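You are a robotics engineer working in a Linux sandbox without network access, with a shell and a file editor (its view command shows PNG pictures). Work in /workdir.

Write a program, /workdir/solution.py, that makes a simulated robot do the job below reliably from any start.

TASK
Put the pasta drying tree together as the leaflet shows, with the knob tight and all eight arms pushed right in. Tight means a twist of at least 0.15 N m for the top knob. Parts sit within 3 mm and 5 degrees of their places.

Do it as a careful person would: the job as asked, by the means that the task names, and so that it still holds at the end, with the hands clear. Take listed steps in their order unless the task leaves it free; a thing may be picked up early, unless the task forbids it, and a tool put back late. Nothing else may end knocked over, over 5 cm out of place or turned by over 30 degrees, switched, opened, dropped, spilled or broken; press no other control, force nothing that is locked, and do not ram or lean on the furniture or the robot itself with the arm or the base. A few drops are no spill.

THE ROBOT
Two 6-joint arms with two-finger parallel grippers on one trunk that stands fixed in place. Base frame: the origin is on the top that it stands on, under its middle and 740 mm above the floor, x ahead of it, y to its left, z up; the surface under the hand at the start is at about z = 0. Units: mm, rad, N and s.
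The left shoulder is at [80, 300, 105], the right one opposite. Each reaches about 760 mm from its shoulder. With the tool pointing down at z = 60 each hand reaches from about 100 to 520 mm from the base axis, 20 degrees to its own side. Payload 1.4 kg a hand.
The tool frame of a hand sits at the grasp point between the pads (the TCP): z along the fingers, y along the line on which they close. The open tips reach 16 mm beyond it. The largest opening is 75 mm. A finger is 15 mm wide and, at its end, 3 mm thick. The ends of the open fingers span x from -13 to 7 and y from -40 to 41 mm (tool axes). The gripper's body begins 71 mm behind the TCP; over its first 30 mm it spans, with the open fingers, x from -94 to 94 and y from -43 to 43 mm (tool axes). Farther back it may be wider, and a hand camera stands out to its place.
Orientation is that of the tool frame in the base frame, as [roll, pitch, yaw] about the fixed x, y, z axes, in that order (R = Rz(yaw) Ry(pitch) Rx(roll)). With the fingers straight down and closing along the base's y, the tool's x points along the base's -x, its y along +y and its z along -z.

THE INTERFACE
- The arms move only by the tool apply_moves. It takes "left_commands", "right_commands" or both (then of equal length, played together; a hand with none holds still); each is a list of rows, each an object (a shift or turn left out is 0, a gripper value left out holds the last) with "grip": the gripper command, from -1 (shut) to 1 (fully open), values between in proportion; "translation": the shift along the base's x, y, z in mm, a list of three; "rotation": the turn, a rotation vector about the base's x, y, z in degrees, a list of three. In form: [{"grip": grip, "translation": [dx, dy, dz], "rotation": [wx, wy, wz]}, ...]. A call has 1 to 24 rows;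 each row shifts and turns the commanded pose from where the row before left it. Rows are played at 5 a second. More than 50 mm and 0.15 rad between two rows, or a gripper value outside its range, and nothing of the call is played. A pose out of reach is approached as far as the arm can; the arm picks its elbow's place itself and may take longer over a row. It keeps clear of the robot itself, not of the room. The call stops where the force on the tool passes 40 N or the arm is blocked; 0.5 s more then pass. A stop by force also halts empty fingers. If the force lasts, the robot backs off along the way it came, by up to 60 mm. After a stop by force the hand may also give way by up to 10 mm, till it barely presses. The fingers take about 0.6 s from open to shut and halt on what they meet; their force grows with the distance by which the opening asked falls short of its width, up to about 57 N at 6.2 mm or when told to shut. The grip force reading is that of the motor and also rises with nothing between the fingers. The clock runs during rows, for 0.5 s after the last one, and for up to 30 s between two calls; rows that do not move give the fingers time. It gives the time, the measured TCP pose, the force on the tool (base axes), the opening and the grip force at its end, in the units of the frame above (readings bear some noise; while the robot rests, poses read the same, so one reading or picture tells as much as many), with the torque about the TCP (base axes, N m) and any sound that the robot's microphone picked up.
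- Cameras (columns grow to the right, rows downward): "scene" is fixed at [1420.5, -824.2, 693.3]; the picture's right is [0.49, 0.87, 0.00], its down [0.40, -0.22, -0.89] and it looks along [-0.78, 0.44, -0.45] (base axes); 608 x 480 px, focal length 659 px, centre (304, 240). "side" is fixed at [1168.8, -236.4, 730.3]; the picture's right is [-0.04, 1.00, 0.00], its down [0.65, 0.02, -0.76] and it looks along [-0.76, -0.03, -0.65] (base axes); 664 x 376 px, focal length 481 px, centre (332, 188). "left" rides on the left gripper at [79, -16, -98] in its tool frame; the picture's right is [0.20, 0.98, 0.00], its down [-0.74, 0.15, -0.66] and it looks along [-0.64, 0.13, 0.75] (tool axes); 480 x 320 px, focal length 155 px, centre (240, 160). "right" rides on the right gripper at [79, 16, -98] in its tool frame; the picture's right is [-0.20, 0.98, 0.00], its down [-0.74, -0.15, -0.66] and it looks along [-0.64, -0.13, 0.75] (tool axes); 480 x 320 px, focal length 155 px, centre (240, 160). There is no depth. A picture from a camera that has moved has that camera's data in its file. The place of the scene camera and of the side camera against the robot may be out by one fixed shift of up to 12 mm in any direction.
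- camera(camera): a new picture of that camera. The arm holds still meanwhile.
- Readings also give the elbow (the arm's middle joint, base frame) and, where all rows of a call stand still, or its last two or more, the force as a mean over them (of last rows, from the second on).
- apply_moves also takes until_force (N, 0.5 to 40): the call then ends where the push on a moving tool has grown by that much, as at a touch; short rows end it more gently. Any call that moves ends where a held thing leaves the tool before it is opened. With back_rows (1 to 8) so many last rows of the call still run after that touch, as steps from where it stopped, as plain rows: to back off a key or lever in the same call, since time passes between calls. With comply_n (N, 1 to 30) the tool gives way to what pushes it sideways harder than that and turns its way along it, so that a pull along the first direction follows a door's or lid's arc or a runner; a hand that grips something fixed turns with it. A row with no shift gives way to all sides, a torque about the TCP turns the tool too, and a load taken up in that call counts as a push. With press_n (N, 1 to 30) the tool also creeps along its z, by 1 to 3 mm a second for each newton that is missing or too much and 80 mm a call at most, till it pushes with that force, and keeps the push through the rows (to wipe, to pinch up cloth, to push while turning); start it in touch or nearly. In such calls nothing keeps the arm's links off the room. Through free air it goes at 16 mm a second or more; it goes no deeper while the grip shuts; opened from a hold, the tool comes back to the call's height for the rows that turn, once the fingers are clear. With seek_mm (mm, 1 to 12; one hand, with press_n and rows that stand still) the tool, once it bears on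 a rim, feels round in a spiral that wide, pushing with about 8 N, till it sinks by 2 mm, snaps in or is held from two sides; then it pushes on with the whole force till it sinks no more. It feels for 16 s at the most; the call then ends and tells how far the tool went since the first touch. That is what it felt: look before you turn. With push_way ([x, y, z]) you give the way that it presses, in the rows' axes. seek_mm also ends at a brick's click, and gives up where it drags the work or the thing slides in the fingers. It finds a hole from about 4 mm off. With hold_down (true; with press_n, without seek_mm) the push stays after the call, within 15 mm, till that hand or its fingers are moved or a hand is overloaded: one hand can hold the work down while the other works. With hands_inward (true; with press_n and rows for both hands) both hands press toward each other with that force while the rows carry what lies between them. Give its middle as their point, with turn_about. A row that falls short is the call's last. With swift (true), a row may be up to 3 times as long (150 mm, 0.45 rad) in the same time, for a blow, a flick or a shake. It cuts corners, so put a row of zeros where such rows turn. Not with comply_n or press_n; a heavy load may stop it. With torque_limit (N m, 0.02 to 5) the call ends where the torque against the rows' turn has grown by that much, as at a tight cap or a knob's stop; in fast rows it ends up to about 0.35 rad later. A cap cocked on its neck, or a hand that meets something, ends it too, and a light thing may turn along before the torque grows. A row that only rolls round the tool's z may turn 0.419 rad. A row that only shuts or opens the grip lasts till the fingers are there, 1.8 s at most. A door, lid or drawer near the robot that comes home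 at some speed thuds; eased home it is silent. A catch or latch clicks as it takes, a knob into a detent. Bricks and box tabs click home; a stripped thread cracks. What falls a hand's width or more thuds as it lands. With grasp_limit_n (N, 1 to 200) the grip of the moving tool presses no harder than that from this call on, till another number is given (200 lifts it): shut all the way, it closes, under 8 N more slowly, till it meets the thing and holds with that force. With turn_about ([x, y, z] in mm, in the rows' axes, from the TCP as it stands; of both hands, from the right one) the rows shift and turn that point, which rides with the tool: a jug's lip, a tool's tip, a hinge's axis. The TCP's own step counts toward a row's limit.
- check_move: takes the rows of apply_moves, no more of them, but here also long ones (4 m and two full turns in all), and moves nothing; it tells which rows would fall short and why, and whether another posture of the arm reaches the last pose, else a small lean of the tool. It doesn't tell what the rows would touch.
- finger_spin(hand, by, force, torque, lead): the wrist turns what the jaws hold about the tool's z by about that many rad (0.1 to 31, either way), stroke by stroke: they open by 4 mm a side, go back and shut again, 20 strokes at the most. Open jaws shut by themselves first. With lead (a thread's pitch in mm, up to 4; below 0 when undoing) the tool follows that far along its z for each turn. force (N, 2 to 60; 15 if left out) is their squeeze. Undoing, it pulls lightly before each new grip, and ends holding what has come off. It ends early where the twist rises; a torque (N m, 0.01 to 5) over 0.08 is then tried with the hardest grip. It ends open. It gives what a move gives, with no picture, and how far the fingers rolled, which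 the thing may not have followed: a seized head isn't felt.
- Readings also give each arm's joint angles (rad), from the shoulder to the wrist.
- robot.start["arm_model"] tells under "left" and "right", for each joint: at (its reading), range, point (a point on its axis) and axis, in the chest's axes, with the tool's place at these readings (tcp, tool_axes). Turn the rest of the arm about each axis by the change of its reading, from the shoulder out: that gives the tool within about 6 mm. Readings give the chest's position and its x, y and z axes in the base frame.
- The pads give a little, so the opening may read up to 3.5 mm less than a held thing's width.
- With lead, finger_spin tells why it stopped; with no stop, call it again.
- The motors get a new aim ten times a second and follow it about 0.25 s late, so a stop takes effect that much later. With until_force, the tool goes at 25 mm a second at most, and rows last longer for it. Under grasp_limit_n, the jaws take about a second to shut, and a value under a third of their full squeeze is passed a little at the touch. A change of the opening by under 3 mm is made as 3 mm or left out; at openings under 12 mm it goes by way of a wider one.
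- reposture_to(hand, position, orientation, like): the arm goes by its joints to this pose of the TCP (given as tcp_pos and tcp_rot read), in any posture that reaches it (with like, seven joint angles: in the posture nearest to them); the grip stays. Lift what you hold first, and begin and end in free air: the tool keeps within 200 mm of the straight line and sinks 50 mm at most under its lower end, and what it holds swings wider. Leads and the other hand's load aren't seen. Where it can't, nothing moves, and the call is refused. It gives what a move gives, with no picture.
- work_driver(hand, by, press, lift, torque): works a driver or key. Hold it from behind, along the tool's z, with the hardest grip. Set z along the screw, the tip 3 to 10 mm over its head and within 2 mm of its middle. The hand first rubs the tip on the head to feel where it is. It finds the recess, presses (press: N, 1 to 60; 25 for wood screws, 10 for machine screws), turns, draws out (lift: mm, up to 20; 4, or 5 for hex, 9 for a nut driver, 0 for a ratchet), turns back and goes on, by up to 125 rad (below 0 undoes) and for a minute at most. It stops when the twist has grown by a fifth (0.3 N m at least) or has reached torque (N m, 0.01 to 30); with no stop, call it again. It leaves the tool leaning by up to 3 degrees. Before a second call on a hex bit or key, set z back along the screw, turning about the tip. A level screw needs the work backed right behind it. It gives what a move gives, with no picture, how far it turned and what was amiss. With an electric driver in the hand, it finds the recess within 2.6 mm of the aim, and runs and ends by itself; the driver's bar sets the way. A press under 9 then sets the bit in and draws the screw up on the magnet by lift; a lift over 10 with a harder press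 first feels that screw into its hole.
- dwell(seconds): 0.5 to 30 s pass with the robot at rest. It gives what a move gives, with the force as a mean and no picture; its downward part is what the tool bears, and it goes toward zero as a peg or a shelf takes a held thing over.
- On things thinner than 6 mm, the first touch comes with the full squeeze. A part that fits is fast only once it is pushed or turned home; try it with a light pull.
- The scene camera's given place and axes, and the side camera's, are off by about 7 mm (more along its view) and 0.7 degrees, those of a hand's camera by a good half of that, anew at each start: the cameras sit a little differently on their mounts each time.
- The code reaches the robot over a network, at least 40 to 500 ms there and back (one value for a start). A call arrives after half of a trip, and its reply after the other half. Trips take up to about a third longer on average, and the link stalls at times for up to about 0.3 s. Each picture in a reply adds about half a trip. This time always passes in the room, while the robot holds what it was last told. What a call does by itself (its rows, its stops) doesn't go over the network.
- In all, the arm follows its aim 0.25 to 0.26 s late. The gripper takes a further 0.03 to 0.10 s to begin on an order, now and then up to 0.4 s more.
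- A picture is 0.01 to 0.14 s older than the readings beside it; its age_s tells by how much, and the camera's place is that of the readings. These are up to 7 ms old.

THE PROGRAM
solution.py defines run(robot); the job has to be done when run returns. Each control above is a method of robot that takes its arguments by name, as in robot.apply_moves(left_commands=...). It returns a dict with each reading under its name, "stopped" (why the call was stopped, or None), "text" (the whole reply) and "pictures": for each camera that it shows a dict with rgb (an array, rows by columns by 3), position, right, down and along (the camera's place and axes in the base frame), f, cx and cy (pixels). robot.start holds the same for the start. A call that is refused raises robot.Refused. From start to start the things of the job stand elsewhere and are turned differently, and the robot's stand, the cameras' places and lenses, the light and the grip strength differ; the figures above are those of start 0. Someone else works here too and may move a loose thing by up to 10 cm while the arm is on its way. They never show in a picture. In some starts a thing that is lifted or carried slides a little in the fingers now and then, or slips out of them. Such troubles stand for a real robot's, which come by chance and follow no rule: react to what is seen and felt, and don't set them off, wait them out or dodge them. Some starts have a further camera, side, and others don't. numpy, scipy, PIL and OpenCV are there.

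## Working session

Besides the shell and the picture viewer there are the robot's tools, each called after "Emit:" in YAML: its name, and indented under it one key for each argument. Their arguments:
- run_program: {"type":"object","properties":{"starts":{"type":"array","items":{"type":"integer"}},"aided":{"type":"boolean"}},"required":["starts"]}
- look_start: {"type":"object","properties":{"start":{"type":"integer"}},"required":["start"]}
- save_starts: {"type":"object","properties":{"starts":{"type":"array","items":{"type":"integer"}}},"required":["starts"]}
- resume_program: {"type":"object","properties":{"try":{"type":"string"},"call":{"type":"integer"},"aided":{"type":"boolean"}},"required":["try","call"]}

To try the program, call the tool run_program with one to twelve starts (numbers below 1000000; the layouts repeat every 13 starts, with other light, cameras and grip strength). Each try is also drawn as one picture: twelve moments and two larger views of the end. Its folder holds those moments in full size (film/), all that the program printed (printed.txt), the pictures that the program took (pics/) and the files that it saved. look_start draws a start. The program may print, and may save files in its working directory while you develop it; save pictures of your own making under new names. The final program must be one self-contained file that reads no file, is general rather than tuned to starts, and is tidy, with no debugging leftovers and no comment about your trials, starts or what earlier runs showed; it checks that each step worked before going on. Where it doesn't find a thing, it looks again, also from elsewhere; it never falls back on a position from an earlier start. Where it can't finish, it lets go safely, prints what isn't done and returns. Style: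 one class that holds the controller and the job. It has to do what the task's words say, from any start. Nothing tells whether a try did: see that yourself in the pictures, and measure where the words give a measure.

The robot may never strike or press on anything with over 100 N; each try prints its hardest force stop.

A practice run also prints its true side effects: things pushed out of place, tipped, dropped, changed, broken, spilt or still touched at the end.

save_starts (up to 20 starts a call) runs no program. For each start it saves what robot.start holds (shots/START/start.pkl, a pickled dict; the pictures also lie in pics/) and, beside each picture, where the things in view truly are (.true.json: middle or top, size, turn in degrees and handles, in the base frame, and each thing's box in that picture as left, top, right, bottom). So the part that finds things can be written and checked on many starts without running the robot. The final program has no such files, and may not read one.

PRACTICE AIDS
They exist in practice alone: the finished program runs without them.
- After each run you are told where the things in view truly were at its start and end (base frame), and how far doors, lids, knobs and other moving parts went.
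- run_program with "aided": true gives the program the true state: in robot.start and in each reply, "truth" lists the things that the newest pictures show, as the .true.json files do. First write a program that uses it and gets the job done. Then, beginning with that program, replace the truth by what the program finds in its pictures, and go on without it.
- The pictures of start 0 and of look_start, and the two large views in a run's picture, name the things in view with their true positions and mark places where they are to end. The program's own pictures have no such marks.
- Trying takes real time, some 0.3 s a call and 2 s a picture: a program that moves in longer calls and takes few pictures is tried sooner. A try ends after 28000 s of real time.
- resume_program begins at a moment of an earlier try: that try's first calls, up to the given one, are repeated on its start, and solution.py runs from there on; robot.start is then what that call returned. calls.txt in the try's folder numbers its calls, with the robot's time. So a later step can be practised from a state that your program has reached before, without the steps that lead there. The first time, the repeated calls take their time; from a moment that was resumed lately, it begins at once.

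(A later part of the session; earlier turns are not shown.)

```bash
cd /workdir && cat src/kin.py src/shapes.py
```

```text
"""Puts a pasta drying tree together with two arms.

A Kalman filter holds the places of all parts together with the errors of the arms and cameras, and
is corrected by matching the parts' edges in every picture. Grasps, viewpoints and paths are chosen
by trying many of them against a model of the room. Lengths are in mm, angles in rad, forces in N.
"""
import re
from collections import Counter, namedtuple
from contextlib import suppress
from functools import lru_cache, partial

import cv2
import numpy as np
from scipy import ndimage
from scipy.optimize import linear_sum_assignment
from scipy.sparse.csgraph import dijkstra
from scipy.spatial import ConvexHull
from scipy.spatial.transform import Rotation

EX, EY, EZ = np.eye(3)
DEG = np.pi / 180
HANDS = ('left', 'right')
OTHER = {'left': 'right', 'right': 'left'}


# ---------------------------------------------------------------- poses (4 x 4, alone or in stacks)

def dot(a, b):
    return np.einsum('...i,...i', a, b)


def norm(v):
    return np.sqrt(dot(v, v))


def unit(v):
    v = np.asarray(v, float)
    return v / (norm(v)[..., None] + 1e-12)


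def wrap(a, period=2 * np.pi):
    return (a + period / 2) % period - period / 2


def pose(R=np.eye(3), p=(0, 0, 0)):
    R, p = np.asarray(R), np.asarray(p)
    T = np.zeros(np.broadcast_shapes(R.shape[:-2], p.shape[:-1]) + (4, 4))
    T[..., :3, :3], T[..., :3, 3], T[..., 3, 3] = R, p, 1
    return T


def shift(x=0.0, y=0.0, z=0.0):
    return pose(p=np.stack(np.broadcast_arrays(x, y, z), -1))


def plane_turn(i, j, angle):
    T = np.tile(np.eye(4), np.shape(angle) + (1, 1))
    T[..., i, i] = T[..., j, j] = np.cos(angle)
    T[..., j, i], T[..., i, j] = np.sin(angle), -np.sin(angle)
    return T


def rx(angle):
    return plane_turn(1, 2, angle)


def ry(angle):
    return plane_turn(2, 0, angle)


def rz(angle):
    return plane_turn(0, 1, angle)


def inv(T):
    R = np.swapaxes(T[..., :3, :3], -1, -2)
    return pose(R, -(R @ T[..., :3, 3:])[..., 0])


def apply(T, points):
    return np.asarray(points, float) @ T[:3, :3].T + T[:3, 3]


def rotvec(T):
    return Rotation.from_matrix(T[..., :3, :3]).as_rotvec()


def twist(x):
    """The pose of a small move: a shift and a rotation vector."""
    return pose(Rotation.from_rotvec(x[..., 3:]).as_matrix(), x[..., :3])


def untwist(T):
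    return np.concatenate([T[..., :3, 3], rotvec(T)], -1)


def adjoint(T):
    """Takes a small move from T's own frame to the outer one."""
    A = np.zeros((6, 6))
    A[:3, :3] = A[3:, 3:] = T[:3, :3]
    A[:3, 3:] = np.cross(T[:3, 3], T[:3, :3].T).T
    return A


def sigmas(shifts, degrees):
    return np.r_[np.broadcast_to(shifts, 3), np.broadcast_to(degrees, 3) * DEG]


def scatter(sigma, frame=np.eye(4)):
    """The covariance of an unknown small move that is given in the axes of a frame."""
    A = adjoint(frame)
    return A @ np.diag(sigma ** 2) @ A.T


def moved(T, by):
    """T shifted along the outer axes."""
    return pose(T[..., :3, :3], T[..., :3, 3] + by)


def yaw_of(T):
    return np.arctan2(T[..., 1, 0] - T[..., 0, 1], T[..., 0, 0] + T[..., 1, 1])


def blend(A, B, share):
    """The poses these shares of the way from A to B."""
    return A @ twist(np.multiply.outer(share, untwist(inv(A) @ B)))


def gap(A, B):
    """Distance and angle between poses."""
    c = (np.sum(A[..., :3, :3] * B[..., :3, :3], (-1, -2)) - 1) / 2
    return norm(A[..., :3, 3] - B[..., :3, 3]), np.arccos(np.clip(c, -1, 1))


def grid(*values):
    """All combinations of the values, as one flat array for each."""
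    return [g.ravel() for g in np.meshgrid(*values, indexing='ij')]


def circle(n):
    return np.arange(n) * 2 * np.pi / n


# ---------------------------------------------------------------- the arms

# Joints: azimuth, shoulder, elbow, wrist pitch, wrist yaw, roll.
BASE = {'left': np.array([60.0, 300.0, 0.0]), 'right': np.array([60.0, -300.0, 0.0])}
LINKS = np.array([(0, 0, 0), (20, 0, 105), (0, 0, 264), (-60, 0, 245), (0, 0, 74), (0, 0, 0)], float)
AXES = (2, 1, 1, 1, 0, 2)
TOOL = np.array([44.0, 0.0, 166.3])
Q_LOW = np.array([-2.58, -1.0, 0.30, -1.535, -1.53, -2.059])
Q_HIGH = np.array([2.58, 2.05, 3.05, 1.535, 1.53, 2.059])
STIFFNESS = 1000 * np.array([80, 80, 80, 10, 10, 10.0])
FRICTION, LOAD_FRICTION = np.array([0.32, 0.53, 0.75, 0.7, 0.65, 0.55]), np.array([0, 7, 6, 33, 33, 0]) / 1e5
SAG = np.array([0, 0, -0.3, 0.15, 0, 0]) * DEG
MASSES = ((1, 1.4, (0, 0, 132)), (2, 1.0, (-30, 0, 122)), (3, 0.45, (0, 0, 37)), (4, 0.4, (0, 0, 0)),
          (5, 0.7, (9, 0, 71)))


def chain(hand, q, links=LINKS):
    """The frames of the six joints, and of the tool."""
    q = np.asarray(q)
    frames = [pose(p=BASE[hand])]
    for i, axis in enumerate(AXES):
        step = (rx, ry, rz)[axis](q[..., i])
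        step[..., :3, 3] = links[i]
        frames.append(frames[-1] @ step)
    return frames[1:] + [frames[-1] @ pose(p=TOOL)]


def fk(hand, q):
    return chain(hand, q)[-1]


def ik(hand, T):
    """Joint angles for tool poses. Limits aren't applied; too far a pose gives a straight elbow."""
    R = T[..., :3, :3]
    wrist = T[..., :3, 3] - R @ TOOL - BASE[hand]
    azimuth = np.arctan2(wrist[..., 1], wrist[..., 0])
    L = rz(-azimuth)[..., :3, :3] @ R
    pitch = np.arctan2(L[..., 0, 2], L[..., 2, 2]) % (2 * np.pi)
    r = norm(wrist[..., :2]) - LINKS[1, 0] - LINKS[4, 2] * np.sin(pitch)
    z = wrist[..., 2] - LINKS[1, 2] - LINKS[4, 2] * np.cos(pitch)
    upper, fore = norm(LINKS[2:4])
    bend = np.arccos(np.clip((r * r + z * z - upper ** 2 - fore ** 2) / (2 * upper * fore), -1, 1))
    shoulder = np.arctan2(r, z) - np.arctan2(fore * np.sin(bend), upper + fore * np.cos(bend))
    elbow = bend - np.arctan2(LINKS[3, 0], LINKS[3, 2])
    return np.stack([azimuth, shoulder, elbow, wrap(pitch - shoulder - elbow),
                     np.arcsin(np.clip(-L[..., 1, 2], -1, 1)), np.arctan2(L[..., 1, 0], L[..., 1, 1])], -1)


def leeway(q):
    """How far the joints are from their nearest limit."""
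    return np.minimum(q - Q_LOW, Q_HIGH - q).min(-1)


def screws(frames):
    """The small move, in the base frame, that each joint makes per rad."""
    axes = np.array([F[:3, a] for F, a in zip(frames, AXES)])
    return np.vstack([np.cross([F[:3, 3] for F in frames[:6]], axes).T, axes.T])


def torques(frames, point, force, joints=6):
    """What a force at a point asks of the joints, in N mm."""
    return np.r_[force, np.cross(point, force)] @ screws(frames) * (np.arange(6) < joints)


def weight_torques(frames):
    return sum(torques(frames, apply(frames[i], at), -9.81 * mass * EZ, i + 1) for i, mass, at in MASSES)


def friction(hand, q):
    """How far each joint stays behind its command."""
    return (FRICTION + LOAD_FRICTION * np.abs(weight_torques(chain(hand, q)))) * DEG


def read_pose(reply, hand):
    return pose(Rotation.from_euler('xyz', reply[hand + '_tcp_rot']).as_matrix(), reply[hand + '_tcp_pos'])


# The arm as balls (x, y, z, radius), for a finger and by the frame that carries them.
FINGER_BALLS = np.array([(x, r, z, r) for z, r, xs in (
    (14.5, 1.6, (-5, 0.5, 5.5)), (6, 2.2, (-13, -4, 5)), (-4, 3, (-21, -8, 4)), (-15, 4.2, (-31, -14, 3)),
    (-27, 6.5, (-38, -19, 1)), (-40, 9, (-49, -25, -2)), (-56, 12, (-60, -32, -5)),
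    (-64, 11, (-82,))) for x in xs])
HAND_BALLS = np.array([(x, y, -82, 15) for x in (-80, -44, -14) for y in (-35, -12, 12, 35)]
                      + [(-44, 0, z, 33) for z in (-105, -135, -165)]
                      + [(5, 4, -140, 12), (27, 8, -132, 12), (48, 12, -124, 12), (66, 15, -116, 12),
                         (85, 18, -106, 20)], float)
LINK_BALLS = {1: np.array([(0, 0, z, 48) for z in (20, 80, 140, 200, 264)], float),
              2: np.array([(-50, -30, 24, 52), (-50, 30, 24, 52)] + [(-62, 0, z, 42) for z in (70, 115, 160, 205, 250)],
                          float),
              3: np.array([(0, 0, 35, 40), (-35, 0, 74, 38), (-72, 0, 74, 38)], float)}

# The trunk with its pole, and an arm's base, as capsules (one end, other end, radius).
TRUNK = (((2, 0, 40), (-55, 0, 25), 54), ((5, 0, 59), (-90, 0, 67), 26), ((29, 0, 25), (-218, 0, 697), 25))
PLINTH = (((0, 0, 17), (0, 0, 95), 60), ((0, -72, 42), (0, 72, 42), 46))
SHOULDER = (((10, 0, 41), (33, 0, 100), 42), ((-6, 0, 26), (-30, 0, 255), 47))
STAND_BALLS = np.array([(0, 0, 25, 45), (0, 0, 68, 45)] + [(25 - 0.34 * z, 0, z, 28) for z in range(100, 700, 25)]
                       + [(60, y, z, 55) for y in (-300, 300) for z in (20, 70)], float)


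def carry(T, balls):
    """Where balls are that these poses carry."""
    return balls[:, :3] @ np.swapaxes(T[..., :3, :3], -1, -2) + T[..., None, :3, 3]


def hand_balls(hand, opening):
    finger = FINGER_BALLS + [0, opening / 2, 0, 0]
    return np.vstack([finger, finger * [1, -1, 1, 1], HAND_BALLS * [1, 1 if hand == 'right' else -1, 1, 1]])


def to_segment(points, a, b):
    """Distance from points (stack, n, 3) to segments (stack, 3)."""
    run, offset = (b - a)[..., None, :], points - a[..., None, :]
    along, length = (offset @ np.swapaxes(run, -1, -2))[..., 0], dot(run, run)
    share = np.clip(along / length, 0, 1)
    return np.sqrt(np.abs(dot(offset, offset) - share * (2 * along - share * length)))


def distances(a, b):
    """Distances between two sets of points."""
    return np.sqrt(np.abs(dot(a, a)[..., None] + dot(b, b) - 2 * a @ b.T))


def box_corners(boxes):
    return (boxes[:, None, 0] + boxes[:, None, 1] * np.transpose(grid(*[(-1, 1)] * 3))).reshape(-1, 3)


def to_boxes(points, boxes):
    """Signed distance from points to the nearest of some boxes in their own axes."""
    nearest = np.inf
    for middle, half in boxes:
        x, y, z = (np.abs(points[..., i] - middle[i]) - half[i] for i in range(3))
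        outside = np.sqrt(np.maximum(x, 0) ** 2 + np.maximum(y, 0) ** 2 + np.maximum(z, 0) ** 2)
        nearest = np.minimum(nearest, outside + np.minimum(np.maximum(np.maximum(x, y), z), 0))
    return nearest


# ---------------------------------------------------------------- models of the parts

class Shape:
    """A thing's model in its own frame: edges to match, solids that hide, boxes and balls that collide."""

    STEP = 2.0

    def __init__(self, colour, weight=0.0, symmetries=np.eye(4)[None]):
        self.colour, self.weight, self.symmetries = colour, weight, symmetries
        self.solids, self.cones, self.edges, self.boxes, self.balls = [], [], [], [], []
        self.rests, self.grasps, self.creases = [], [], True

    def solid(self, lo, hi, cuts=()):
        """A box, cut by further planes (normal, offset)."""
        planes = [(*n, d) for n, d in zip(np.vstack([np.eye(3), -np.eye(3)]), [*hi, *(-np.array(lo, float))])]
        self.solids.append(np.array(planes + [(*unit(n), d / norm(n)) for n, d in cuts]))

    def block(self, lo, hi):
        """A box that collides, filled with balls for when it is carried."""
        lo, hi = np.array(lo, float), np.array(hi, float)
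        self.boxes.append([(lo + hi) / 2, (hi - lo) / 2])
        r = min(hi - lo) / 2
        counts = np.ceil((hi - lo - 2 * r) / (1.5 * r)).astype(int) + 1
        self.balls += [(*p, r) for p in zip(*grid(*[np.linspace(a + r, b - r, n) for a, b, n in zip(lo, hi, counts)]))]

    def edge(self, a, b, n1, n2):
        a, b = np.array(a, float), np.array(b, float)
        n = max(1, int(norm(b - a) / self.STEP + 0.37))
        self.edges += [[a + s * (b - a), (b - a) / n, unit(n1), unit(n2)] for s in (np.arange(n) + 0.5) / n]

    def square(self, T, half, hole=False):
        """The rim of a square face, or of a square hole, that looks along T's z axis."""
        for side in T @ rz(circle(4)):
            self.edge(*apply(side, [(half, -half, 0), (half, half, 0)]), T[:3, 2], side[:3, 0] * (-1 if hole else 1))

    def bar(self, half, z0, z1, ends=(True, True)):
        """A square bar along z."""
        self.solid((-half, -half, z0), (half, half, z1))
        self.block((-half, -half, z0), (half, half, z1))
        for T in rz(circle(4)):
            self.edge(*apply(T, [(half, half, z0), (half, half, z1)]), T[:3, 0], T[:3, 1])
        for end, T in zip(ends, (shift(z=z0) @ rx(np.pi), shift(z=z1))):
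            if end:
                self.square(T, half)

    def rim(self, T, radius, n1, n2):
        """A circle about T's z axis; the normals beside it are given as (outward, along z)."""
        n = int(2 * np.pi * radius / self.STEP) // 4 * 4 + 4
        for R in (T @ rz(circle(n)))[:, :3, :3]:
            self.edges.append([T[:3, 3] + radius * R[:, 0], R[:, 1] * 2 * np.pi * radius / n,
                               R @ unit([n1[0], 0, n1[1]]), R @ unit([n2[0], 0, n2[1]])])

    def turned(self, profile):
        """A turned body, given by (radius, z) from bottom to top."""
        steps = list(zip(profile, profile[1:]))
        normals = [(0, -1)] + [(b[1] - a[1], a[0] - b[0]) for a, b in steps] + [(0, 1)]
        for (r, z), n1, n2 in zip(profile, normals, normals[1:]):
            self.rim(shift(z=z), r, n1, n2)
        for (r0, z0), (r1, z1) in steps:
            self.cones.append((r0, z0, r1, z1))
            slope, r = (r0 - r1) / (z1 - z0), max(r0, r1)
            self.solid((-r, -r, z0), (r, r, z1),
                       [((np.cos(a), np.sin(a), slope), 0.97 * r0 + slope * z0) for a in circle(10)])
        r = max(r for r, _ in profile)
        self.block((-r, -r, profile[0][1]), (r, r, profile[-1][1]))

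    def pinch(self, width, places, frame=np.eye(4), depths=(5, 0, -4, -8)):
        """Grasps that close along the frame's y axis, coming from all round it. A place is (point, cost)."""
        for point, extra in places:
            for angle, depth in zip(*grid(circle(72), depths)):
                T = pose(p=point) @ frame @ ry(angle) @ shift(z=depth)
                self.grasps.append((T, width, extra + max(0, -depth) ** 2 / 40))

    def leaves_room(self, grasp):
        balls = hand_balls('right', grasp[1] + 8)
        return np.min(to_boxes(apply(grasp[0], balls[:, :3]), self.boxes) - balls[:, 3]) > 3

    def finish(self):
        self.edges = np.reshape(self.edges, (-1, 4, 3))
        self.boxes, self.balls = np.reshape(self.boxes, (-1, 2, 3)), np.reshape(self.balls, (-1, 4))
        size = max(len(s) for s in self.solids)
        self.planes = np.array([np.vstack([s] + [s[:1]] * (size - len(s))) for s in self.solids])
        points = np.vstack([self.edges[:, 0], self.balls[:, :3]])
        self.middle = (points.min(0) + points.max(0)) / 2
        ends = [self.edges[:, 0] + k * self.edges[:, 1] for k in (0.5, -0.5)]
        ends = np.vstack(ends) if len(self.edges) else box_corners(self.boxes)
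        self.corners = ends[ConvexHull(ends.round(1)).vertices]
        self.radius = norm(points - self.middle).max() + (10 if self.creases else 70)
        self.grasps = [np.array(column) for column in zip(*filter(self.leaves_room, self.grasps))]
        self.rests = [moved(T, -apply(T, self.middle) * [1, 1, 0] - apply(T, points)[:, 2].min() * EZ)
                      for T in self.rests]
        return self

    def contours(self, eye):
        """Edge points that face the eye: place, step along the edge, and the outward way (zero at a crease)."""
        P, D, N1, N2 = self.edges.transpose(1, 0, 2)
        view = unit(eye - P)
        f1, f2 = np.sum(N1 * view, 1), np.sum(N2 * view, 1)
        front, back = np.maximum(f1, f2), np.minimum(f1, f2)
        sharp = (np.sum(N1 * N2, 1) < 0.6) & self.creases
        keep = (front > 0) & ((back < 0) | (sharp & (back > 0.12)))
        found = [(P[keep], D[keep], ((N1 + N2) * (back < 0)[:, None])[keep])]
        for r0, z0, r1, z1 in self.cones:
            c = (r0 + (r1 - r0) / (z1 - z0) * (eye[2] - z0)) / max(norm(eye[:2]), 1e-6)
            if abs(c) < 1:
                n = max(1, int((z1 - z0) / self.STEP + 0.37))
                share = ((np.arange(n) + 0.5) / n)[:, None]
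                for a in np.arctan2(eye[1], eye[0]) + np.arccos(c) * np.array([1, -1]):
                    out = np.array([np.cos(a), np.sin(a), 0])
                    start, run = r0 * out + z0 * EZ, (r1 - r0) * out + (z1 - z0) * EZ
                    found.append((start + share * run, np.tile(run / n, (n, 1)), np.tile(out, (n, 1))))
        return [np.vstack(part) for part in zip(*found)]

    def hides(self, eye, points, grow=-0.3):
        """Which of the points lie behind or inside this shape, seen from the eye."""
        hidden = np.zeros(len(points), bool)
        near = to_segment(self.middle[None], eye[None], points)[:, 0] < self.radius + max(grow, 0)
        if near.any():
            normals = self.planes[..., :3]
            rate = np.tensordot(points[near] - eye, normals, (1, 2))
            t = (self.planes[..., 3] + grow - normals @ eye) / np.where(np.abs(rate) < 1e-9, 1e-9, rate)
            enter = np.where(rate < 0, t, 0).max(2).clip(0)
            leave = np.where(rate >= 0, t, 1).min(2).clip(None, 1)
            hidden[near] = (enter < leave).any(1)
        return hidden


class Group:
    """Shapes in fixed poses that lie on the table together and are matched as one."""

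    colour, rests = 'wood', [np.eye(4)]

    def __init__(self, members):
        self.members = members
        corners = np.vstack([apply(T, shape.corners) for shape, T in members])
        self.corners = corners[ConvexHull(corners.round()).vertices]
        self.middle = (corners.min(0) + corners.max(0)) / 2

    def contours(self, eye):
        found = []
        for shape, T in self.members:
            P, D, out = shape.contours(apply(inv(T), eye))
            found.append((apply(T, P), D @ T[:3, :3].T, out @ T[:3, :3].T))
        return [np.vstack(part) for part in zip(*found)]

    def hides(self, eye, points):
        return np.any([shape.hides(apply(inv(T), eye), apply(inv(T), points)) for shape, T in self.members], 0)


SIDES = [np.eye(4), rx(np.pi / 2), rx(np.pi), rx(-np.pi / 2)]


def foot_shape(upper):
    s = Shape('pale', 1.3, rz(circle(2)))
    notch, flat, toe, hole = 20.5, 44, 16, 10.4
    z0, z1 = (15, 30) if upper else (0, 15)
    half = [(notch, 15), (notch, 0), (120, 0), (120, toe), (flat, 30)] if upper else \
        [(120, 0), (120, toe), (flat, 30), (notch, 30), (notch, 15)]
    side = np.array(half + [(-x, z) for x, z in half[::-1]], float)
    runs = np.roll(side, -1, 0) - side
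    normals = np.stack([runs[:, 1], 0 * runs[:, 0], -runs[:, 0]], 1)
    for i, (x, z) in enumerate(side):
        s.edge((x, -20, z), (x, 20, z), normals[i - 1], normals[i])
        for y in (-20, 20):
            s.edge((x, y, z), (x + runs[i, 0], y, z + runs[i, 1]), normals[i], (0, y, 0))
    s.square(shift(z=z1), hole, hole=True)
    s.square(shift(z=z0) @ rx(np.pi), hole, hole=True)
    slope = (30 - toe) / (120 - flat)
    for k in (1, -1):
        s.solid((-120, -20, 0), (120, 20, 30), [((-k, 0, 0), -notch), ((k * slope, 0, 1), 30 + slope * flat)])
        s.solid((-flat, -20, z0), (flat, 20, z1), [((-k, 0, 0), -hole)])
        s.solid((-flat, -20, z0), (flat, 20, z1), [((0, -k, 0), -hole)])
    s.block((-75, -20, 0), (75, 20, 30))
    s.block((-120, -20, 0), (120, 20, 24))
    s.pinch(40, [((x, 0, 16), abs(x) / 30) for x in (-62, -48, -36, 36, 48, 62)])
    s.rests = SIDES
    return s.finish()


def post_shape():
    s = Shape('pale', 1.0, rz(circle(4)))
    s.bar(10, 0, 28, (True, False))
    s.bar(14, 28, 208)
    s.bar(6.9, 208, 290, (False, True))
    s.turned([(3, 290), (3, 300)])
    s.pinch(28, [((0, 0, z), abs(z - 130) / 40) for z in (80, 105, 130, 155, 180)])
    s.rests = SIDES[1:2]
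    return s.finish()


def hub_shape(colour, turn):
    """A hub in the frame of its faces; its square hole is turned against them."""
    s = Shape(colour, 0.5, np.vstack([rz(circle(4)), shift(z=26) @ rx(np.pi) @ rz(circle(4))]))
    s.bar(29, 0, 26)
    s.solids.clear()
    for T in rz(circle(4)):
        s.solid((-29, -29, 0), (29, 29, 26), [(-(rz(turn) @ T)[:3, 0], -7.3)])
        s.rim(T @ shift(28.3, 0, 13) @ ry(np.pi / 2), 6.5, (0, 1), (-1, 0))
    s.square(shift(z=26) @ rz(turn), 7.3, hole=True)
    s.square(rx(np.pi) @ rz(turn), 7.3, hole=True)
    s.pinch(58, [((x, 0, 13), abs(x) / 20) for x in (-14, 0, 14)])
    s.pinch(58, [((x, 0, 18), 4) for x in (-21, 21)], depths=(-12,))
    s.pinch(26, [((-14, 0, 13), 1.0)], rx(np.pi / 2))
    s.rests = SIDES[:2]
    return s.finish()


def collar_shape():
    s = Shape('pale', 0.15, np.vstack([rz(circle(24)), shift(z=30) @ rx(np.pi) @ rz(circle(24))]))
    s.turned([(17.9, 0), (17.9, 30)])
    s.rim(shift(z=30), 10.2, (0, 1), (-1, 0))
    s.rim(shift(z=0), 10.2, (0, -1), (-1, 0))
    s.pinch(36, [((0, 0, 15), 0.0)])
    s.rests = SIDES[:2]
    return s.finish()


def knob_shape():
    s = Shape('dark', 0.2, rz(circle(24)))
    s.turned([(13.7, 0), (13.7, 11.5), (16.8, 17), (16.8, 27), (9, 35)])
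    s.pinch(34, [((0, 0, 22), 0.0)])
    s.rests = [np.eye(4), rx(np.pi), rx(np.pi / 2 - 0.18)]
    return s.finish()


def dowel_shape():
    s = Shape('pale', 0.12, np.vstack([rz(circle(24)), rx(np.pi) @ rz(circle(24))]))
    s.turned([(5, -85), (6, -83), (6, 83), (5, 85)])
    s.pinch(12, [((0, 0, z), abs(z) / 25) for z in (-25, 0, 25)], depths=(0, -4, -8, -12))
    s.rests = SIDES[1:2]
    return s.finish()


def rack_shape():
    """The rest that four dowels lie on, side by side along x."""
    s = Shape('pale')
    for lo, hi in (((-64, -56, 0), (64, -44, 17)), ((-64, 44, 0), (64, 56, 17)), ((-12, -44, 0), (12, 44, 5))):
        s.solid(lo, hi)
        s.block(lo, hi)
    return s.finish()


@lru_cache(maxsize=8)
def fingers_shape(opening):
    """Both fingers in the tool's frame. Only their silhouettes are matched."""
    s = Shape('robot')
    s.creases = False
    sections = ((-5.8, 8.1, 1.5, 14), (-27.3, 9.1, 6, -15.3), (-45.8, 10.4, 16.7, -44), (-62, 11, 24, -66))
    for side in (1, -1):
        ends = np.array([[(x0, 0, z), (x1, 0, z), (x1, y, z), (x0, y, z)] for x0, x1, y, z in sections])
        ends = (ends + [0, opening / 2, 0]) * [1, side, 1]
        for a, b in zip(ends[:2], ends[1:]):
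            faces = side * np.cross(np.roll(b, -1, 0) - b, a - b)
            for i in range(4):
                s.edge(a[i], b[i], faces[i - 1], faces[i])
        for a, b in ((ends[0] + 2 * EZ, ends[1]), (ends[1], ends[3])):
            s.solids.append(ConvexHull(np.vstack([a, b])).equations * [1, 1, 1, -1])
    s.solid((-85, -55, -100), (12, 55, -52))
    return s.finish()
```

```bash
cd /workdir && cat src/room.py src/control.py
```

```text
# ---------------------------------------------------------------- where the arms can go

JOINT_REACH = np.array([450, 420, 330, 240, 180, 110.0])


class Room:
    """The table, what stands on it besides the parts, and the free ways between these."""

    CELL, CORNER, CELLS, TALLEST = 10.0, np.array([-400.0, -1100.0, 0.0]), (140, 160), 290
    FOOTPRINTS = (((0, 0), 75), (BASE['left'][:2], 125), (BASE['right'][:2], 125))
    LEEWAY, ELBOW_ROOM = 5 * DEG, 16

    def __init__(self, world, rng):
        self.world, self.rng = world, rng
        self.views, self.refused = [], {hand: [] for hand in HANDS}
        self.forgive()
        self.cells = self.CORNER[:2] + self.CELL * np.indices(self.CELLS).transpose(1, 2, 0)
        self.table, self.wall = np.zeros(self.CELLS), (EX, -200.0)
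        self.set_heights(np.full(self.CELLS, self.TALLEST))

    def forgive(self):
        """Forgets the postures in which a step has failed, and the extra room that the arms had to give each other."""
        self.shunned, self.elbow_room = {hand: [] for hand in HANDS}, self.ELBOW_ROOM

    def set_heights(self, heights):
        self.heights = heights
        filled = (np.arange(40) * self.CELL <= heights[..., None]) & (heights[..., None] > 0)
        self.space = (ndimage.distance_transform_edt(~filled, self.CELL) - self.CELL).astype(np.float32)

    def lookup(self, field, points):
        cells = (points - self.CORNER[:field.ndim]) / self.CELL
        return ndimage.map_coordinates(field, np.moveaxis(cells, -1, 0), order=1, mode='nearest')

    def note(self, name, picture):
        """Keeps what a picture tells of free space: wherever table or wood shows, nothing else stands."""
        table = picture.colours['table'] > 0.5
        other = (~table & (picture.colours['wood'] < 0.5)).astype(np.uint8)
        broad = cv2.morphologyEx(other, cv2.MORPH_OPEN, np.ones((5, 5)))
        drawn = cv2.morphologyEx(broad & (picture.colours['robot'] < 0.5), cv2.MORPH_CLOSE, np.ones((21, 21)))
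        free = table | ((broad | drawn) == 0)
        kinds = np.where(self.world.covered(name, picture), 0, 1 + free + table).astype(np.uint8)
        self.views.append((name, self.world.joints.get(name), picture.f, picture.centre, kinds))

    def with_leaflet(self, heights, solid, rim, facing):
        """Heights in which the leaflet leans back from its lower edge; that is sought among some cells."""
        edges = (shift(*self.cells[rim].T)[:, None] @ rz(facing + np.arange(-30, 31, 2) * DEG)).reshape(-1, 4, 4)
        strip = np.transpose(grid((8, 16, 30), np.arange(-200, 201, 25), 0))
        behind, before = (self.lookup(solid * 1.0, carry(edges, k * strip)[..., :2]).mean(1) for k in (-1, 1))
        self.leaflet_fit = (behind - before).max(), edges[(behind - before).argmax()] #D
        if np.max(behind - before, initial=0) < 0.7:
            return heights
        edge = edges[np.argmax(behind - before)]
        ahead, aside = np.moveaxis((self.cells - edge[:2, 3]) @ edge[:2, :2], -1, 0)
        slope, near = np.clip(24 - 2 * ahead, 0, self.TALLEST), np.abs(ahead + 35) < 115
        heights = np.where(near & (np.abs(aside) < 185), slope, heights)
        return np.where(near & (np.abs(aside) < 350), np.minimum(heights, slope), heights)

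    def remap(self):
        """Carves the fixed obstacles and the table's outline out of all noted pictures."""
        levels = np.arange(0, self.TALLEST, 20)
        voxels = np.concatenate([np.repeat(self.cells[:, :, None], len(levels), 2),
                                 np.broadcast_to(levels[:, None], self.CELLS + (len(levels), 1))], -1)
        votes = np.zeros((4,) + voxels.shape[:3], np.int16)
        for name, q, f, centre, kinds in self.views:
            camera = self.world.cameras[name].pose
            seen = apply(inv(camera if q is None else self.world.arm(name, q)[0] @ camera), voxels)
            pixels = np.rint(centre + f * seen[..., :2] / np.maximum(seen[..., 2:], 1e-3))
            shown = (seen[..., 2] > 30) & np.all((pixels >= 0) & (pixels < kinds.shape[::-1]), -1)
            shown &= (norm(seen) < 750) | (q is None)
            kind = np.zeros(shown.shape, np.uint8)
            kind[shown] = kinds[tuple(pixels[shown].astype(int).T[::-1])]
            votes += kind == np.arange(4)[:, None, None, None]
        blocked, wood, table = votes[1:]
        green = ndimage.binary_opening(table[..., 0] > 0.5 * (wood + blocked)[..., 0], np.ones((3, 3)))
        labels, _ = ndimage.label(ndimage.binary_closing(green, np.ones((5, 5))))
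        near = labels[(norm(self.cells - [150, -150]) < 250) & (labels > 0)]
        corners = np.int32(hull(np.argwhere(labels == np.bincount(near, minlength=1).argmax())[:, ::-1]))
        top = cv2.fillConvexPoly(np.zeros(self.CELLS, np.uint8), corners, 1) > 0
        self.dev = votes, green, top #D
        standing = wood + table <= 0.2 * blocked
        spots = self.cells[top]
        front = unit(np.linalg.eigh(np.cov(spots.T))[1][:, 0])
        front = min((rz(a)[:2, :2] @ front * np.sign(front[0]) for a in np.arange(-12, 13) * DEG),
                    key=lambda way: np.ptp(spots @ way))
        depth = self.cells @ front - min(spots @ front)
        own = np.any([norm(self.cells - centre) < radius for centre, radius in self.FOOTPRINTS], 0)
        solid = ndimage.binary_opening(standing[..., 0] & ~own & (top | (depth < 400)), np.ones((5, 5)))
        overhang = ndimage.binary_dilation(solid, np.ones((11, 11))) & ~own
        standing &= solid[..., None] | (overhang[..., None] & (blocked > 1))
        standing = ndimage.binary_opening(standing, np.ones((3, 3, 1)))
        heights = np.minimum((standing * (levels + 20)).max(2), self.TALLEST)
        rim = solid & (depth > 150) & ndimage.binary_dilation(green, iterations=2)
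        heights = self.with_leaflet(heights, solid, rim, np.arctan2(front[1], front[0]))
        self.wall = np.r_[front, 0], min(spots @ front)
        self.set_heights(heights)
        self.table = ndimage.distance_transform_edt(top & ~own & (heights == 0), self.CELL) - self.CELL

    def scene(self, skip=()):
        return [(part.shape, self.world.place(part)) for part in self.world.parts if part not in skip]

    @staticmethod
    def own_room(hand, frames, centres, radii, carried):
        """Distance to the robot's trunk and pole, and of the hand to its own arm."""
        base, front = BASE[hand], centres[:, :carried]
        room = [to_segment(centres, 0 * EZ, 68 * EZ) - 43 - radii,
                to_segment(centres, 25 * EX, np.array([-213.0, 0, 700])) - 28 - radii,
                to_segment(front, base, base + 87 * EZ) - 69 - radii[:carried],
                to_segment(front, frames[1][:, :3, 3], frames[2][:, :3, 3]) - 35 - radii[:carried],
                to_boxes(front - base, np.array([[(0, 0, 0), (35, 100, 20)]])) - 10 - radii[:carried]]
        return np.hstack(room).min(1)

    def clearance(self, hand, q, opening, scene, held=None, others=()):
        """The room round an arm at these joint angles. held is (shape, pose in the tool), and others are more
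        balls to keep from. With no scene, only the robot counts."""
        if len(q) > 400:
            return np.concatenate([self.clearance(hand, part, opening, scene, held, others)
                                   for part in np.array_split(q, len(q) // 400 + 1)])
        frames = chain(hand, q)
        groups = [(frames[6], hand_balls(hand, opening))] + ([(frames[6] @ held[1], held[0].balls)] if held else [])
        carried = sum(len(balls) for _, balls in groups)
        groups += [(frames[i], balls) for i, balls in LINK_BALLS.items()]
        centres = np.concatenate([carry(T, balls) for T, balls in groups], 1)
        radii = np.concatenate([balls[:, 3] for _, balls in groups])
        room = np.full(centres.shape[:2], 999.0)
        if scene is not None:
            room = np.min([centres[..., 2], self.lookup(self.space, centres) - 3,
                           centres @ self.wall[0] - self.wall[1] - 10], 0)
        flat, sizes, least = centres.reshape(-1, 3), np.tile(radii, len(q)), room.reshape(-1)
        squares = dot(flat, flat)

        def within(middle, reach):
            return np.flatnonzero(squares - 2 * flat @ middle + middle @ middle < (sizes + reach + 45) ** 2)
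        for shape, T in scene or ():
            near = within(apply(T, shape.middle), shape.radius)
            least[near] = np.minimum(least[near], to_boxes(apply(inv(T), flat[near]), shape.boxes))
        for at, extents in others:
            for some in np.array_split(np.arange(len(at)), len(at) // 24 + 1):
                middle = at[some].mean(0)
                near = within(middle, max(norm(at[some] - middle) + extents[some]) + self.elbow_room)
                apart = (distances(at[some], flat[near]) - extents[some, None]).min(0)
                least[near] = np.minimum(least[near], apart - self.elbow_room)
        room = np.minimum((room - radii).min(1), 3 * self.own_room(hand, frames, centres, radii, carried) - 3)
        for refused in self.refused[hand]:
            room = np.minimum(room, norm((q - refused) * JOINT_REACH) - 25)
        return np.minimum(room, 45)

    def route(self, hand, start, goal, free, margin=22.0):
        """Joint angles to go by, in straight stretches that keep clear; None if there is no way."""
        ends = np.array([start, goal])
        at_ends = free(ends)

        def passable(a, b):
            q = np.linspace(a, b, int(norm((b - a) * JOINT_REACH) / 14) + 2)
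            away = distances(q * JOINT_REACH, ends * JOINT_REACH)
            wanted = np.minimum(margin, (np.minimum(at_ends, 0.6 * at_ends) - 1.5 + 0.08 * away).min(1))
            return np.all(free(q[::5]) > wanted[::5]) and np.all(free(q) > wanted)
        if passable(start, goal):
            return ends
        for count, spread in ((150, 0.25), (400, 0.45), (900, 0.7)):
            share = np.clip(self.rng.uniform(-0.4, 1.4, (count, 1)), 0, 1)
            nodes = start + share * (goal - start) + spread * self.rng.uniform(0.3, 1.2, (count, 1)) * (
                self.rng.standard_normal((count, 6)) * [0.7, 0.7, 0.9, 1, 1, 1] - [0, 0.6, 0.4, 0, 0, 0])
            nodes = nodes[leeway(nodes) > 1.5 * self.LEEWAY]
            nodes = np.vstack([ends, nodes[free(nodes) > margin][:160]])
            lengths = distances(nodes * JOINT_REACH, nodes * JOINT_REACH) + 30
            proven = set()
            for _ in range(count):
                costs, before = dijkstra(lengths, indices=0, return_predecessors=True)
                if np.isinf(costs[1]):
                    break
                path = [1]
                while path[-1]:
                    path.append(before[path[-1]])
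                for step in zip(path, path[1:]):
                    if step not in proven and not passable(*nodes[list(step)]):
                        lengths[step] = lengths[step[::-1]] = 0
                        break
                    proven.add(step)
                else:
                    return nodes[path[::-1]]
        return None

    def viewpoints(self, hand, target, near, far, liking, count=9000):
        """Joint angles from which the hand's camera shows a point, best first. liking rates the camera's place."""
        rng, mount = self.rng, self.world.cameras[hand].pose
        away = unit(rng.standard_normal((count, 3)))
        away[:, 2] = np.abs(away[:, 2]) * 1.15 - 0.15
        away, distance = unit(away), rng.uniform(near, far, count)
        ray = unit(np.stack([rng.uniform(-0.8, 0.8, count), rng.uniform(-0.7, -0.3, count), np.ones(count)], 1))

        def frame(z, hint):
            x = unit(np.cross(hint, z))
            return pose(np.stack([x, np.cross(z, x), z], -1))
        camera = moved(frame(-away, rng.standard_normal((count, 3))) @ inv(frame(ray, EY)),
                       target + away * distance[:, None])
        q = ik(hand, camera @ inv(mount))
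        keep = leeway(q) > 1.6 * self.LEEWAY
        cost = (2 * (distance - near) / (far - near) + ray[:, 0] ** 2 - liking(away)
                + norm((q - self.world.joints[hand]) * JOINT_REACH) / 900)[keep]
        return q[keep][np.argsort(cost)]


# ---------------------------------------------------------------- the controller and the job

class Failure(Exception):
    """A step didn't work."""


class NoWay(Failure):
    """An arm can't get to where it is wanted."""


# A part's seat is a pose in its base's frame. Coming from above, it meets the base at the height of the mouth when
# it is still depth above that seat, and passes over the base from clear on. Seated, it can turn by play degrees.
Joint = namedtuple('Joint', 'base seat mouth depth clear play')


class Assembler:
    """Drives the two arms and builds the tree."""

    JOINTS = {'upper foot': Joint('lower foot', rz(np.pi / 2), 30, 30, 30, (0, 0, 0.3)),
              'post': Joint('upper foot', shift(z=2), 30, 28, 28, (1, 1, 0.4)),
              'pale hub': Joint('post', shift(z=208), 290, 82, 92, (0.2, 0.2, 0.5)),
              'collar': Joint('post', shift(z=234), 290, 56, 66, (0, 0, 0)),
              'dark hub': Joint('post', shift(z=264) @ rz(np.pi / 4), 290, 26, 36, (0.2, 0.2, 0.5)),
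              'knob': Joint('post', shift(z=298), 300, 2, 10, (0.2, 0.2, 0))}
    TRIES = 8

    DITHER = np.repeat([1.55, -1.42, 1.29, -1.17, 1.05, -0.94, 0.83, -0.72, 0.6, -0.45, 0, 0], 2)[:-1]
    DITHER_WAYS = np.array([1, 1, -1, 1, -1, 1])
    PARKED = {hand: np.array([(azimuth, shoulder, 65, 72, 0, 0) for shoulder in (-12, -30) for azimuth in ways]) * DEG
              for hand, ways in zip(HANDS, ((10, 30), (-25, -10, -40)))}
    STATIONS = {'right': ((-30, -1), (0, -1), (30, -1), (25, 1), (-10, 1), (-45, 1)),
                'left': ((-70, -1), (-40, -1), (-10, -1), (20, -1))}

    def __init__(self, robot):
        self.robot, self.reply = robot, robot.start
        self.rng = np.random.default_rng(0)
        self.world = World(robot.start, self.rng)
        self.room = Room(self.world, self.rng)
        self.aim = {hand: read_pose(robot.start, hand) for hand in HANDS}
        self.sag = {hand: np.zeros(6) for hand in HANDS}
        self.held, self.width = dict.fromkeys(HANDS), {}
        self.bracing = self.working = self.site = None
        self.arms = dict.fromkeys((hub, i) for hub in ('pale hub', 'dark hub') for i in range(4))
        self.explored = self.tight = self.checked = False

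    # ------------------------------------------------------------ moving

    def call(self, name, **arguments):
        try:
            self.reply = getattr(self.robot, name)(**arguments)
        except self.robot.Refused as refused:
            raise Failure(str(refused)) from refused
        for hand in HANDS:
            self.world.read(hand, ik(hand, read_pose(self.reply, hand)))
            self.world.opening[hand] = self.reply[hand + '_gripper_width']
        return self.reply

    def rows(self, hand, commands):
        poses = np.concatenate([self.aim[hand][None], fk(hand, commands)])
        turns = rotvec(poses[1:] @ inv(poses[:-1])) / DEG
        return {hand + '_commands': [{'translation': step.tolist(), 'rotation': turn.tolist()}
                                     for step, turn in zip(np.diff(poses[:, :3, 3], axis=0), turns)]}

    def play(self, hand, commands):
        """Plays joint commands, one for each row; long steps are split."""
        q = np.vstack([ik(hand, self.aim[hand]), np.clip(commands, Q_LOW + 0.02, Q_HIGH - 0.02)])
        far, turn = gap(fk(hand, q[:-1]), fk(hand, q[1:]))
        splits = np.ceil(np.maximum(far / 46, turn / 0.138) + 1e-9)
        times = np.concatenate([i + np.arange(1, n + 1) / n for i, n in enumerate(splits)])
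        q = np.array([np.interp(times, np.arange(len(q)), joint) for joint in q.T]).T
        for first in range(0, len(q), 24):
            batch = q[first:first + 24]
            self.vet(hand, batch)
            reply = self.call('apply_moves', **self.rows(hand, batch))
            halted = reply['stopped'] or ('out of reach' in reply['text'] and 'out of reach')
            self.aim[hand] = read_pose(reply, hand) if halted else fk(hand, batch[-1])
            self.check_holds()
            if halted:
                raise Failure(f'a move was cut short ({halted})')

    def vet(self, hand, commands):
        """Asks the robot about moves that pass close to itself, and keeps farther from what it objects to."""
        world, room = self.world, self.room
        if room.clearance(hand, commands, world.opening[hand], None, others=[world.arm_balls(OTHER[hand])]).min() < 35:
            text = self.robot.check_move(**self.rows(hand, commands))['text']
            short = re.search(r'fall short: row (\d+)', text)
            if short:
                if 'other arm' in text:
                    room.elbow_room += 10
                else:
                    room.refused[hand].append(ik(hand, world.arm(hand, commands[int(short.group(1)) - 1])[0]))
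                raise NoWay(f'the {hand} arm would come too near the robot')

    def check_holds(self):
        for hand, part in self.held.items():
            if part and self.world.opening[hand] < self.width[hand] - 5:
                self.held[hand] = None
                self.world.lose(part)
                raise Failure(f'the {part.name} slipped out of the fingers')

    def effort(self, hand, q):
        """How far the command has to lie beyond the readings to carry the load."""
        frames, part, torque = chain(hand, q), self.held[hand], 0
        if part:
            torque = torques(frames, apply(frames[-1] @ part.pose, part.shape.middle), part.shape.weight * EZ)
        return SAG + self.sag[hand] + torque / STIFFNESS

    def track(self, hand, readings):
        """Commands that lead the readings by the joints' friction."""
        q = self.world.joints[hand]
        lead = np.clip((ik(hand, self.aim[hand]) - self.effort(hand, q) - q) / friction(hand, q), -1, 1)
        commands = []
        for wanted in readings:
            lead, q = np.clip(lead + (wanted - q) / (0.12 * DEG), -1, 1), wanted
            commands.append(q + self.effort(hand, q) + friction(hand, q) * lead)
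        return np.array(commands)

    def follow(self, hand, path, pace=42.0):
        """Goes through true joint angles, slowly at both ends."""
        readings = np.array([self.world.joints[hand]] + [self.world.readings_for(hand, T) for T in fk(hand, path[1:])])
        marks = np.r_[0, np.cumsum(norm(np.diff(readings, axis=0) * JOINT_REACH) + 1e-6)]
        stops = [0.0]
        while stops[-1] < marks[-1]:
            stops.append(stops[-1] + min(pace, 8 + stops[-1], 5 + 0.45 * (marks[-1] - stops[-1])))
        stops += [marks[-1]] * 2
        if marks[-1] > 0.5:
            self.play(hand, self.track(hand, np.array([np.interp(stops[1:], marks, joint) for joint in readings.T]).T))

    def slide(self, hand, *poses, pace=18.0):
        """Goes in straight lines through true tool poses."""
        stops = [self.world.place(hand)]
        for T in poses:
            stops += list(blend(stops[-1], T, np.linspace(0, 1, int(gap(stops[-1], T)[0] / 15) + 2)[1:]))
        self.follow(hand, ik(hand, np.array(stops)), pace)

    def back_out(self, hand, *poses):
        """Slides out of a tight place, and goes on if that is cut short."""
        for _ in range(3):
            with suppress(Failure):
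                return self.slide(hand, *poses)

    def settle(self, hand, T, rounds=1, point=(0, 0, 0), learning=0.6):
        """Brings a point on the tool to its place in a true pose, shaking the joints free of their friction."""
        for _ in range(rounds):
            wanted = self.world.readings_for(hand, T)
            shake = np.outer(self.DITHER, friction(hand, wanted) * self.DITHER_WAYS)
            self.play(hand, wanted + self.effort(hand, wanted) + shake)
            self.sag[hand] += learning * np.clip(wanted - self.world.joints[hand], -DEG, DEG)
            miss, turn = gap(self.world.place(hand) @ pose(p=point), T @ pose(p=point))
            if miss < 1 and turn < DEG / 2:
                break

    def approach(self, hand, T, way):
        """Comes to a true pose along a way, and on the last stretch makes up for what the arm lags."""
        self.slide(hand, moved(T, -1.5 * way), moved(T, -way))
        self.sag[hand] += np.clip(self.world.readings_for(hand, moved(T, -way)) - self.world.joints[hand], -DEG, DEG)
        self.slide(hand, T)

    def grip(self, hand, opening, force=200):
        self.call('apply_moves', **{hand + '_commands': [{'grip': float(np.clip(opening / 37.5 - 1, -1, 1))}] * 2},
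                  grasp_limit_n=force)
        return self.world.opening[hand]

    def posture(self, hand):
        return ik(hand, self.world.place(hand))

    def arm_at(self, hand, tools):
        """The balls of an arm and of what it holds, at these tool poses."""
        frames, part = chain(hand, ik(hand, tools)), self.held[hand]
        groups = [(tools, hand_balls(hand, 75))] + [(frames[i], balls) for i, balls in LINK_BALLS.items()]
        groups += [(tools @ part.pose, part.shape.balls)] if part else []
        return (np.vstack([carry(T, balls).reshape(-1, 3) for T, balls in groups]),
                np.concatenate([np.tile(balls[:, 3], len(tools)) for _, balls in groups]))

    def freedom(self, hand, reserved=()):
        """The room that an arm has at any joint angles, as things stand and with some balls reserved."""
        part, others = self.held[hand], [self.world.arm_balls(OTHER[hand]), *reserved]
        scene, held = self.room.scene([part]), part and (part.shape, part.pose)
        return lambda q: self.room.clearance(hand, q, self.world.opening[hand], scene, held, others)

    def go(self, hand, goal):
        """Goes to true joint angles by a free way."""
        for _ in range(4):
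            path = self.room.route(hand, self.posture(hand), goal, self.freedom(hand))
            if path is None:
                break
            self.sag[hand] *= np.exp(-norm(path[-1] - path[0]))
            with suppress(NoWay):
                return self.follow(hand, path)
        raise NoWay(f'there is no free way for the {hand} arm')

    def park(self, hand):
        """Draws an arm up and out of the other one's way."""
        self.go(hand, self.PARKED[hand][np.minimum(self.freedom(hand)(self.PARKED[hand]), 30).argmax()])

    def travel(self, hand, *tools):
        """Goes to the first of some tool poses; the other arm makes room for all of them, unless it is bracing."""
        q, other = ik(hand, np.array(tools)), OTHER[hand]
        self.working = hand, q[-1]
        part = self.held[hand]
        room = partial(self.room.clearance, hand, q, 75, None, part and (part.shape, part.pose))
        if self.bracing != other:
            if np.all(room([self.world.arm_balls(other)]) >= np.minimum(room(), 20)):
                with suppress(NoWay):
                    return self.go(hand, q[0])
            self.park(other)
        self.go(hand, q[0])

    # ------------------------------------------------------------ looking

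    def snap(self, camera):
        return self.world.develop(camera, self.robot.camera(camera=camera)['pictures'][camera])

    def look(self, *cameras):
        """Takes pictures; gives the parts that they show where these are thought to be."""
        return set().union(*(self.world.see(camera, self.snap(camera)) for camera in cameras))

    def expect(self, part, *cameras):
        """True if a part shows in its place. If it plainly isn't there, the step fails."""
        if any(part in self.look(*cameras) for _ in range(3)):
            return True
        if part.misses > 1:
            root = part.root()
            if not part.fitted:
                self.world.lose(root if root.misses > 1 and not root.fitted else part)
            raise Failure(f"the {part.name} isn't where it was")
        return False

    def view(self, hand, targets, near, far, liking, reserved=()):
        """Takes a hand's camera to where it shows these points, clear of reserved balls. True if it got there."""
        candidates = self.room.viewpoints(hand, targets.mean(0), near, far, liking)[:350]
        candidates = candidates[self.freedom(hand, reserved)(candidates) > 18][:40] if len(candidates) else candidates
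        shown = [self.world.shows(hand, T, targets) for T in fk(hand, candidates)]
        for i in np.argsort(np.arange(len(shown)) / 120 - np.array(shown))[:3]:
            if shown[i] >= 0.5:
                with suppress(NoWay):
                    self.go(hand, candidates[i])
                    return True
        return False

    def look_at(self, place, near=200, far=330, side=0 * EZ):
        """Looks down on a place, best from one side, with the nearest hand that can. Gives the parts seen."""
        ring = place + 40 * rz(circle(6))[:, :3, 0]
        for hand in sorted(HANDS, key=lambda hand: norm(BASE[hand] - place) + 1000 * bool(self.held[hand])):
            if self.view(hand, ring, near, far, lambda away: 3 * away @ (EZ + side)):
                return self.chart(hand)
        return set()

    def scout(self, place):
        """Looks at a place from all round, and maps the room anew."""
        for side in rz(circle(4))[:, :3, 0]:
            self.look_at(place, 250, 450, 0.6 * side)
        self.room.remap()

    def locate(self, part):
        """Looks for a thing until its place is known: where it was last, at patches that weren't made out, and
        all over the table."""
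        world, room, root = self.world, self.room, part.root()
        if root.found and root.misses < 2:
            return
        last = apply(world.place(root), root.shape.middle) * [1, 1, 0]
        self.look(*world.cameras)
        places = [np.r_[cell, 0] for cell in room.cells[::20, ::20][room.table[::20, ::20] > 0]]
        hints = [hint for hints in world.hints.values() for hint in hints if room.lookup(room.table, hint[None, :2]) > 0]
        for place in [last] * bool(root.play.any()) + [p for some in (hints, places)
                                                 for p in sorted(some, key=lambda p: norm(p - last))]:
            if root.found and root.misses < 2:
                return
            self.say('SEARCH', root.name, place) #D
            self.look_at(place)
        if not root.found or root.misses > 1:
            raise Failure(f"the {root.name} isn't to be found")

    def rise(self, hand):
        """Goes up from the start, leaning the tool as the wrist needs it. An arm that is swung aside keeps its hand
        narrow and turned away from the middle of the table."""
        start, azimuth = read_pose(self.reply, hand), self.world.joints[hand][0]
        facing = rz(azimuth)
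        heights = np.linspace(start[2, 3], 345, 12)
        lean = facing @ ry(-np.interp(heights, (start[2, 3], 250, 345), (0, 34, 55)) * DEG) @ inv(facing)
        commands = ik(hand, moved(lean @ pose(start[:3, :3]), start[:3, 3] + np.outer(heights - start[2, 3], EZ)))
        commands += azimuth * np.outer(ramp(np.arange(12), -1, 2), (0.15, 0, 0, 0, -0.16, -0.6))
        self.grip(hand, 4)
        self.play(hand, np.vstack([commands[:1], commands, commands[-1:], commands[-1:]]))

    def chart(self, camera):
        picture = self.snap(camera)
        self.room.note(camera, picture)
        return self.world.see(camera, picture)

    def explore(self):
        """Finds the parts and maps the table, sweeping each hand's camera over it from above all that stands there."""
        world = self.world
        for camera in world.cameras if not self.room.views else ():
            picture = world.develop(camera, self.robot.start['pictures'][camera])
            world.see(camera, picture)
            if camera not in HANDS:
                self.room.note(camera, picture)
        for hand in HANDS:
            if world.place(hand)[2, 3] < 300:
                self.rise(hand)
            self.grip(hand, 75)
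        for camera in world.cameras:
            self.look(camera) if camera in HANDS else self.chart(camera)
        for hand, stations in self.STATIONS.items():
            for azimuth, side in stations:
                with suppress(NoWay):
                    goal = np.array([azimuth, 1, 72, 75, -29 * side, 108 * side]) * DEG
                    self.follow(hand, np.array([self.posture(hand), goal]), 60)
                    self.chart(hand)
        self.room.remap()
        self.explored = True
```

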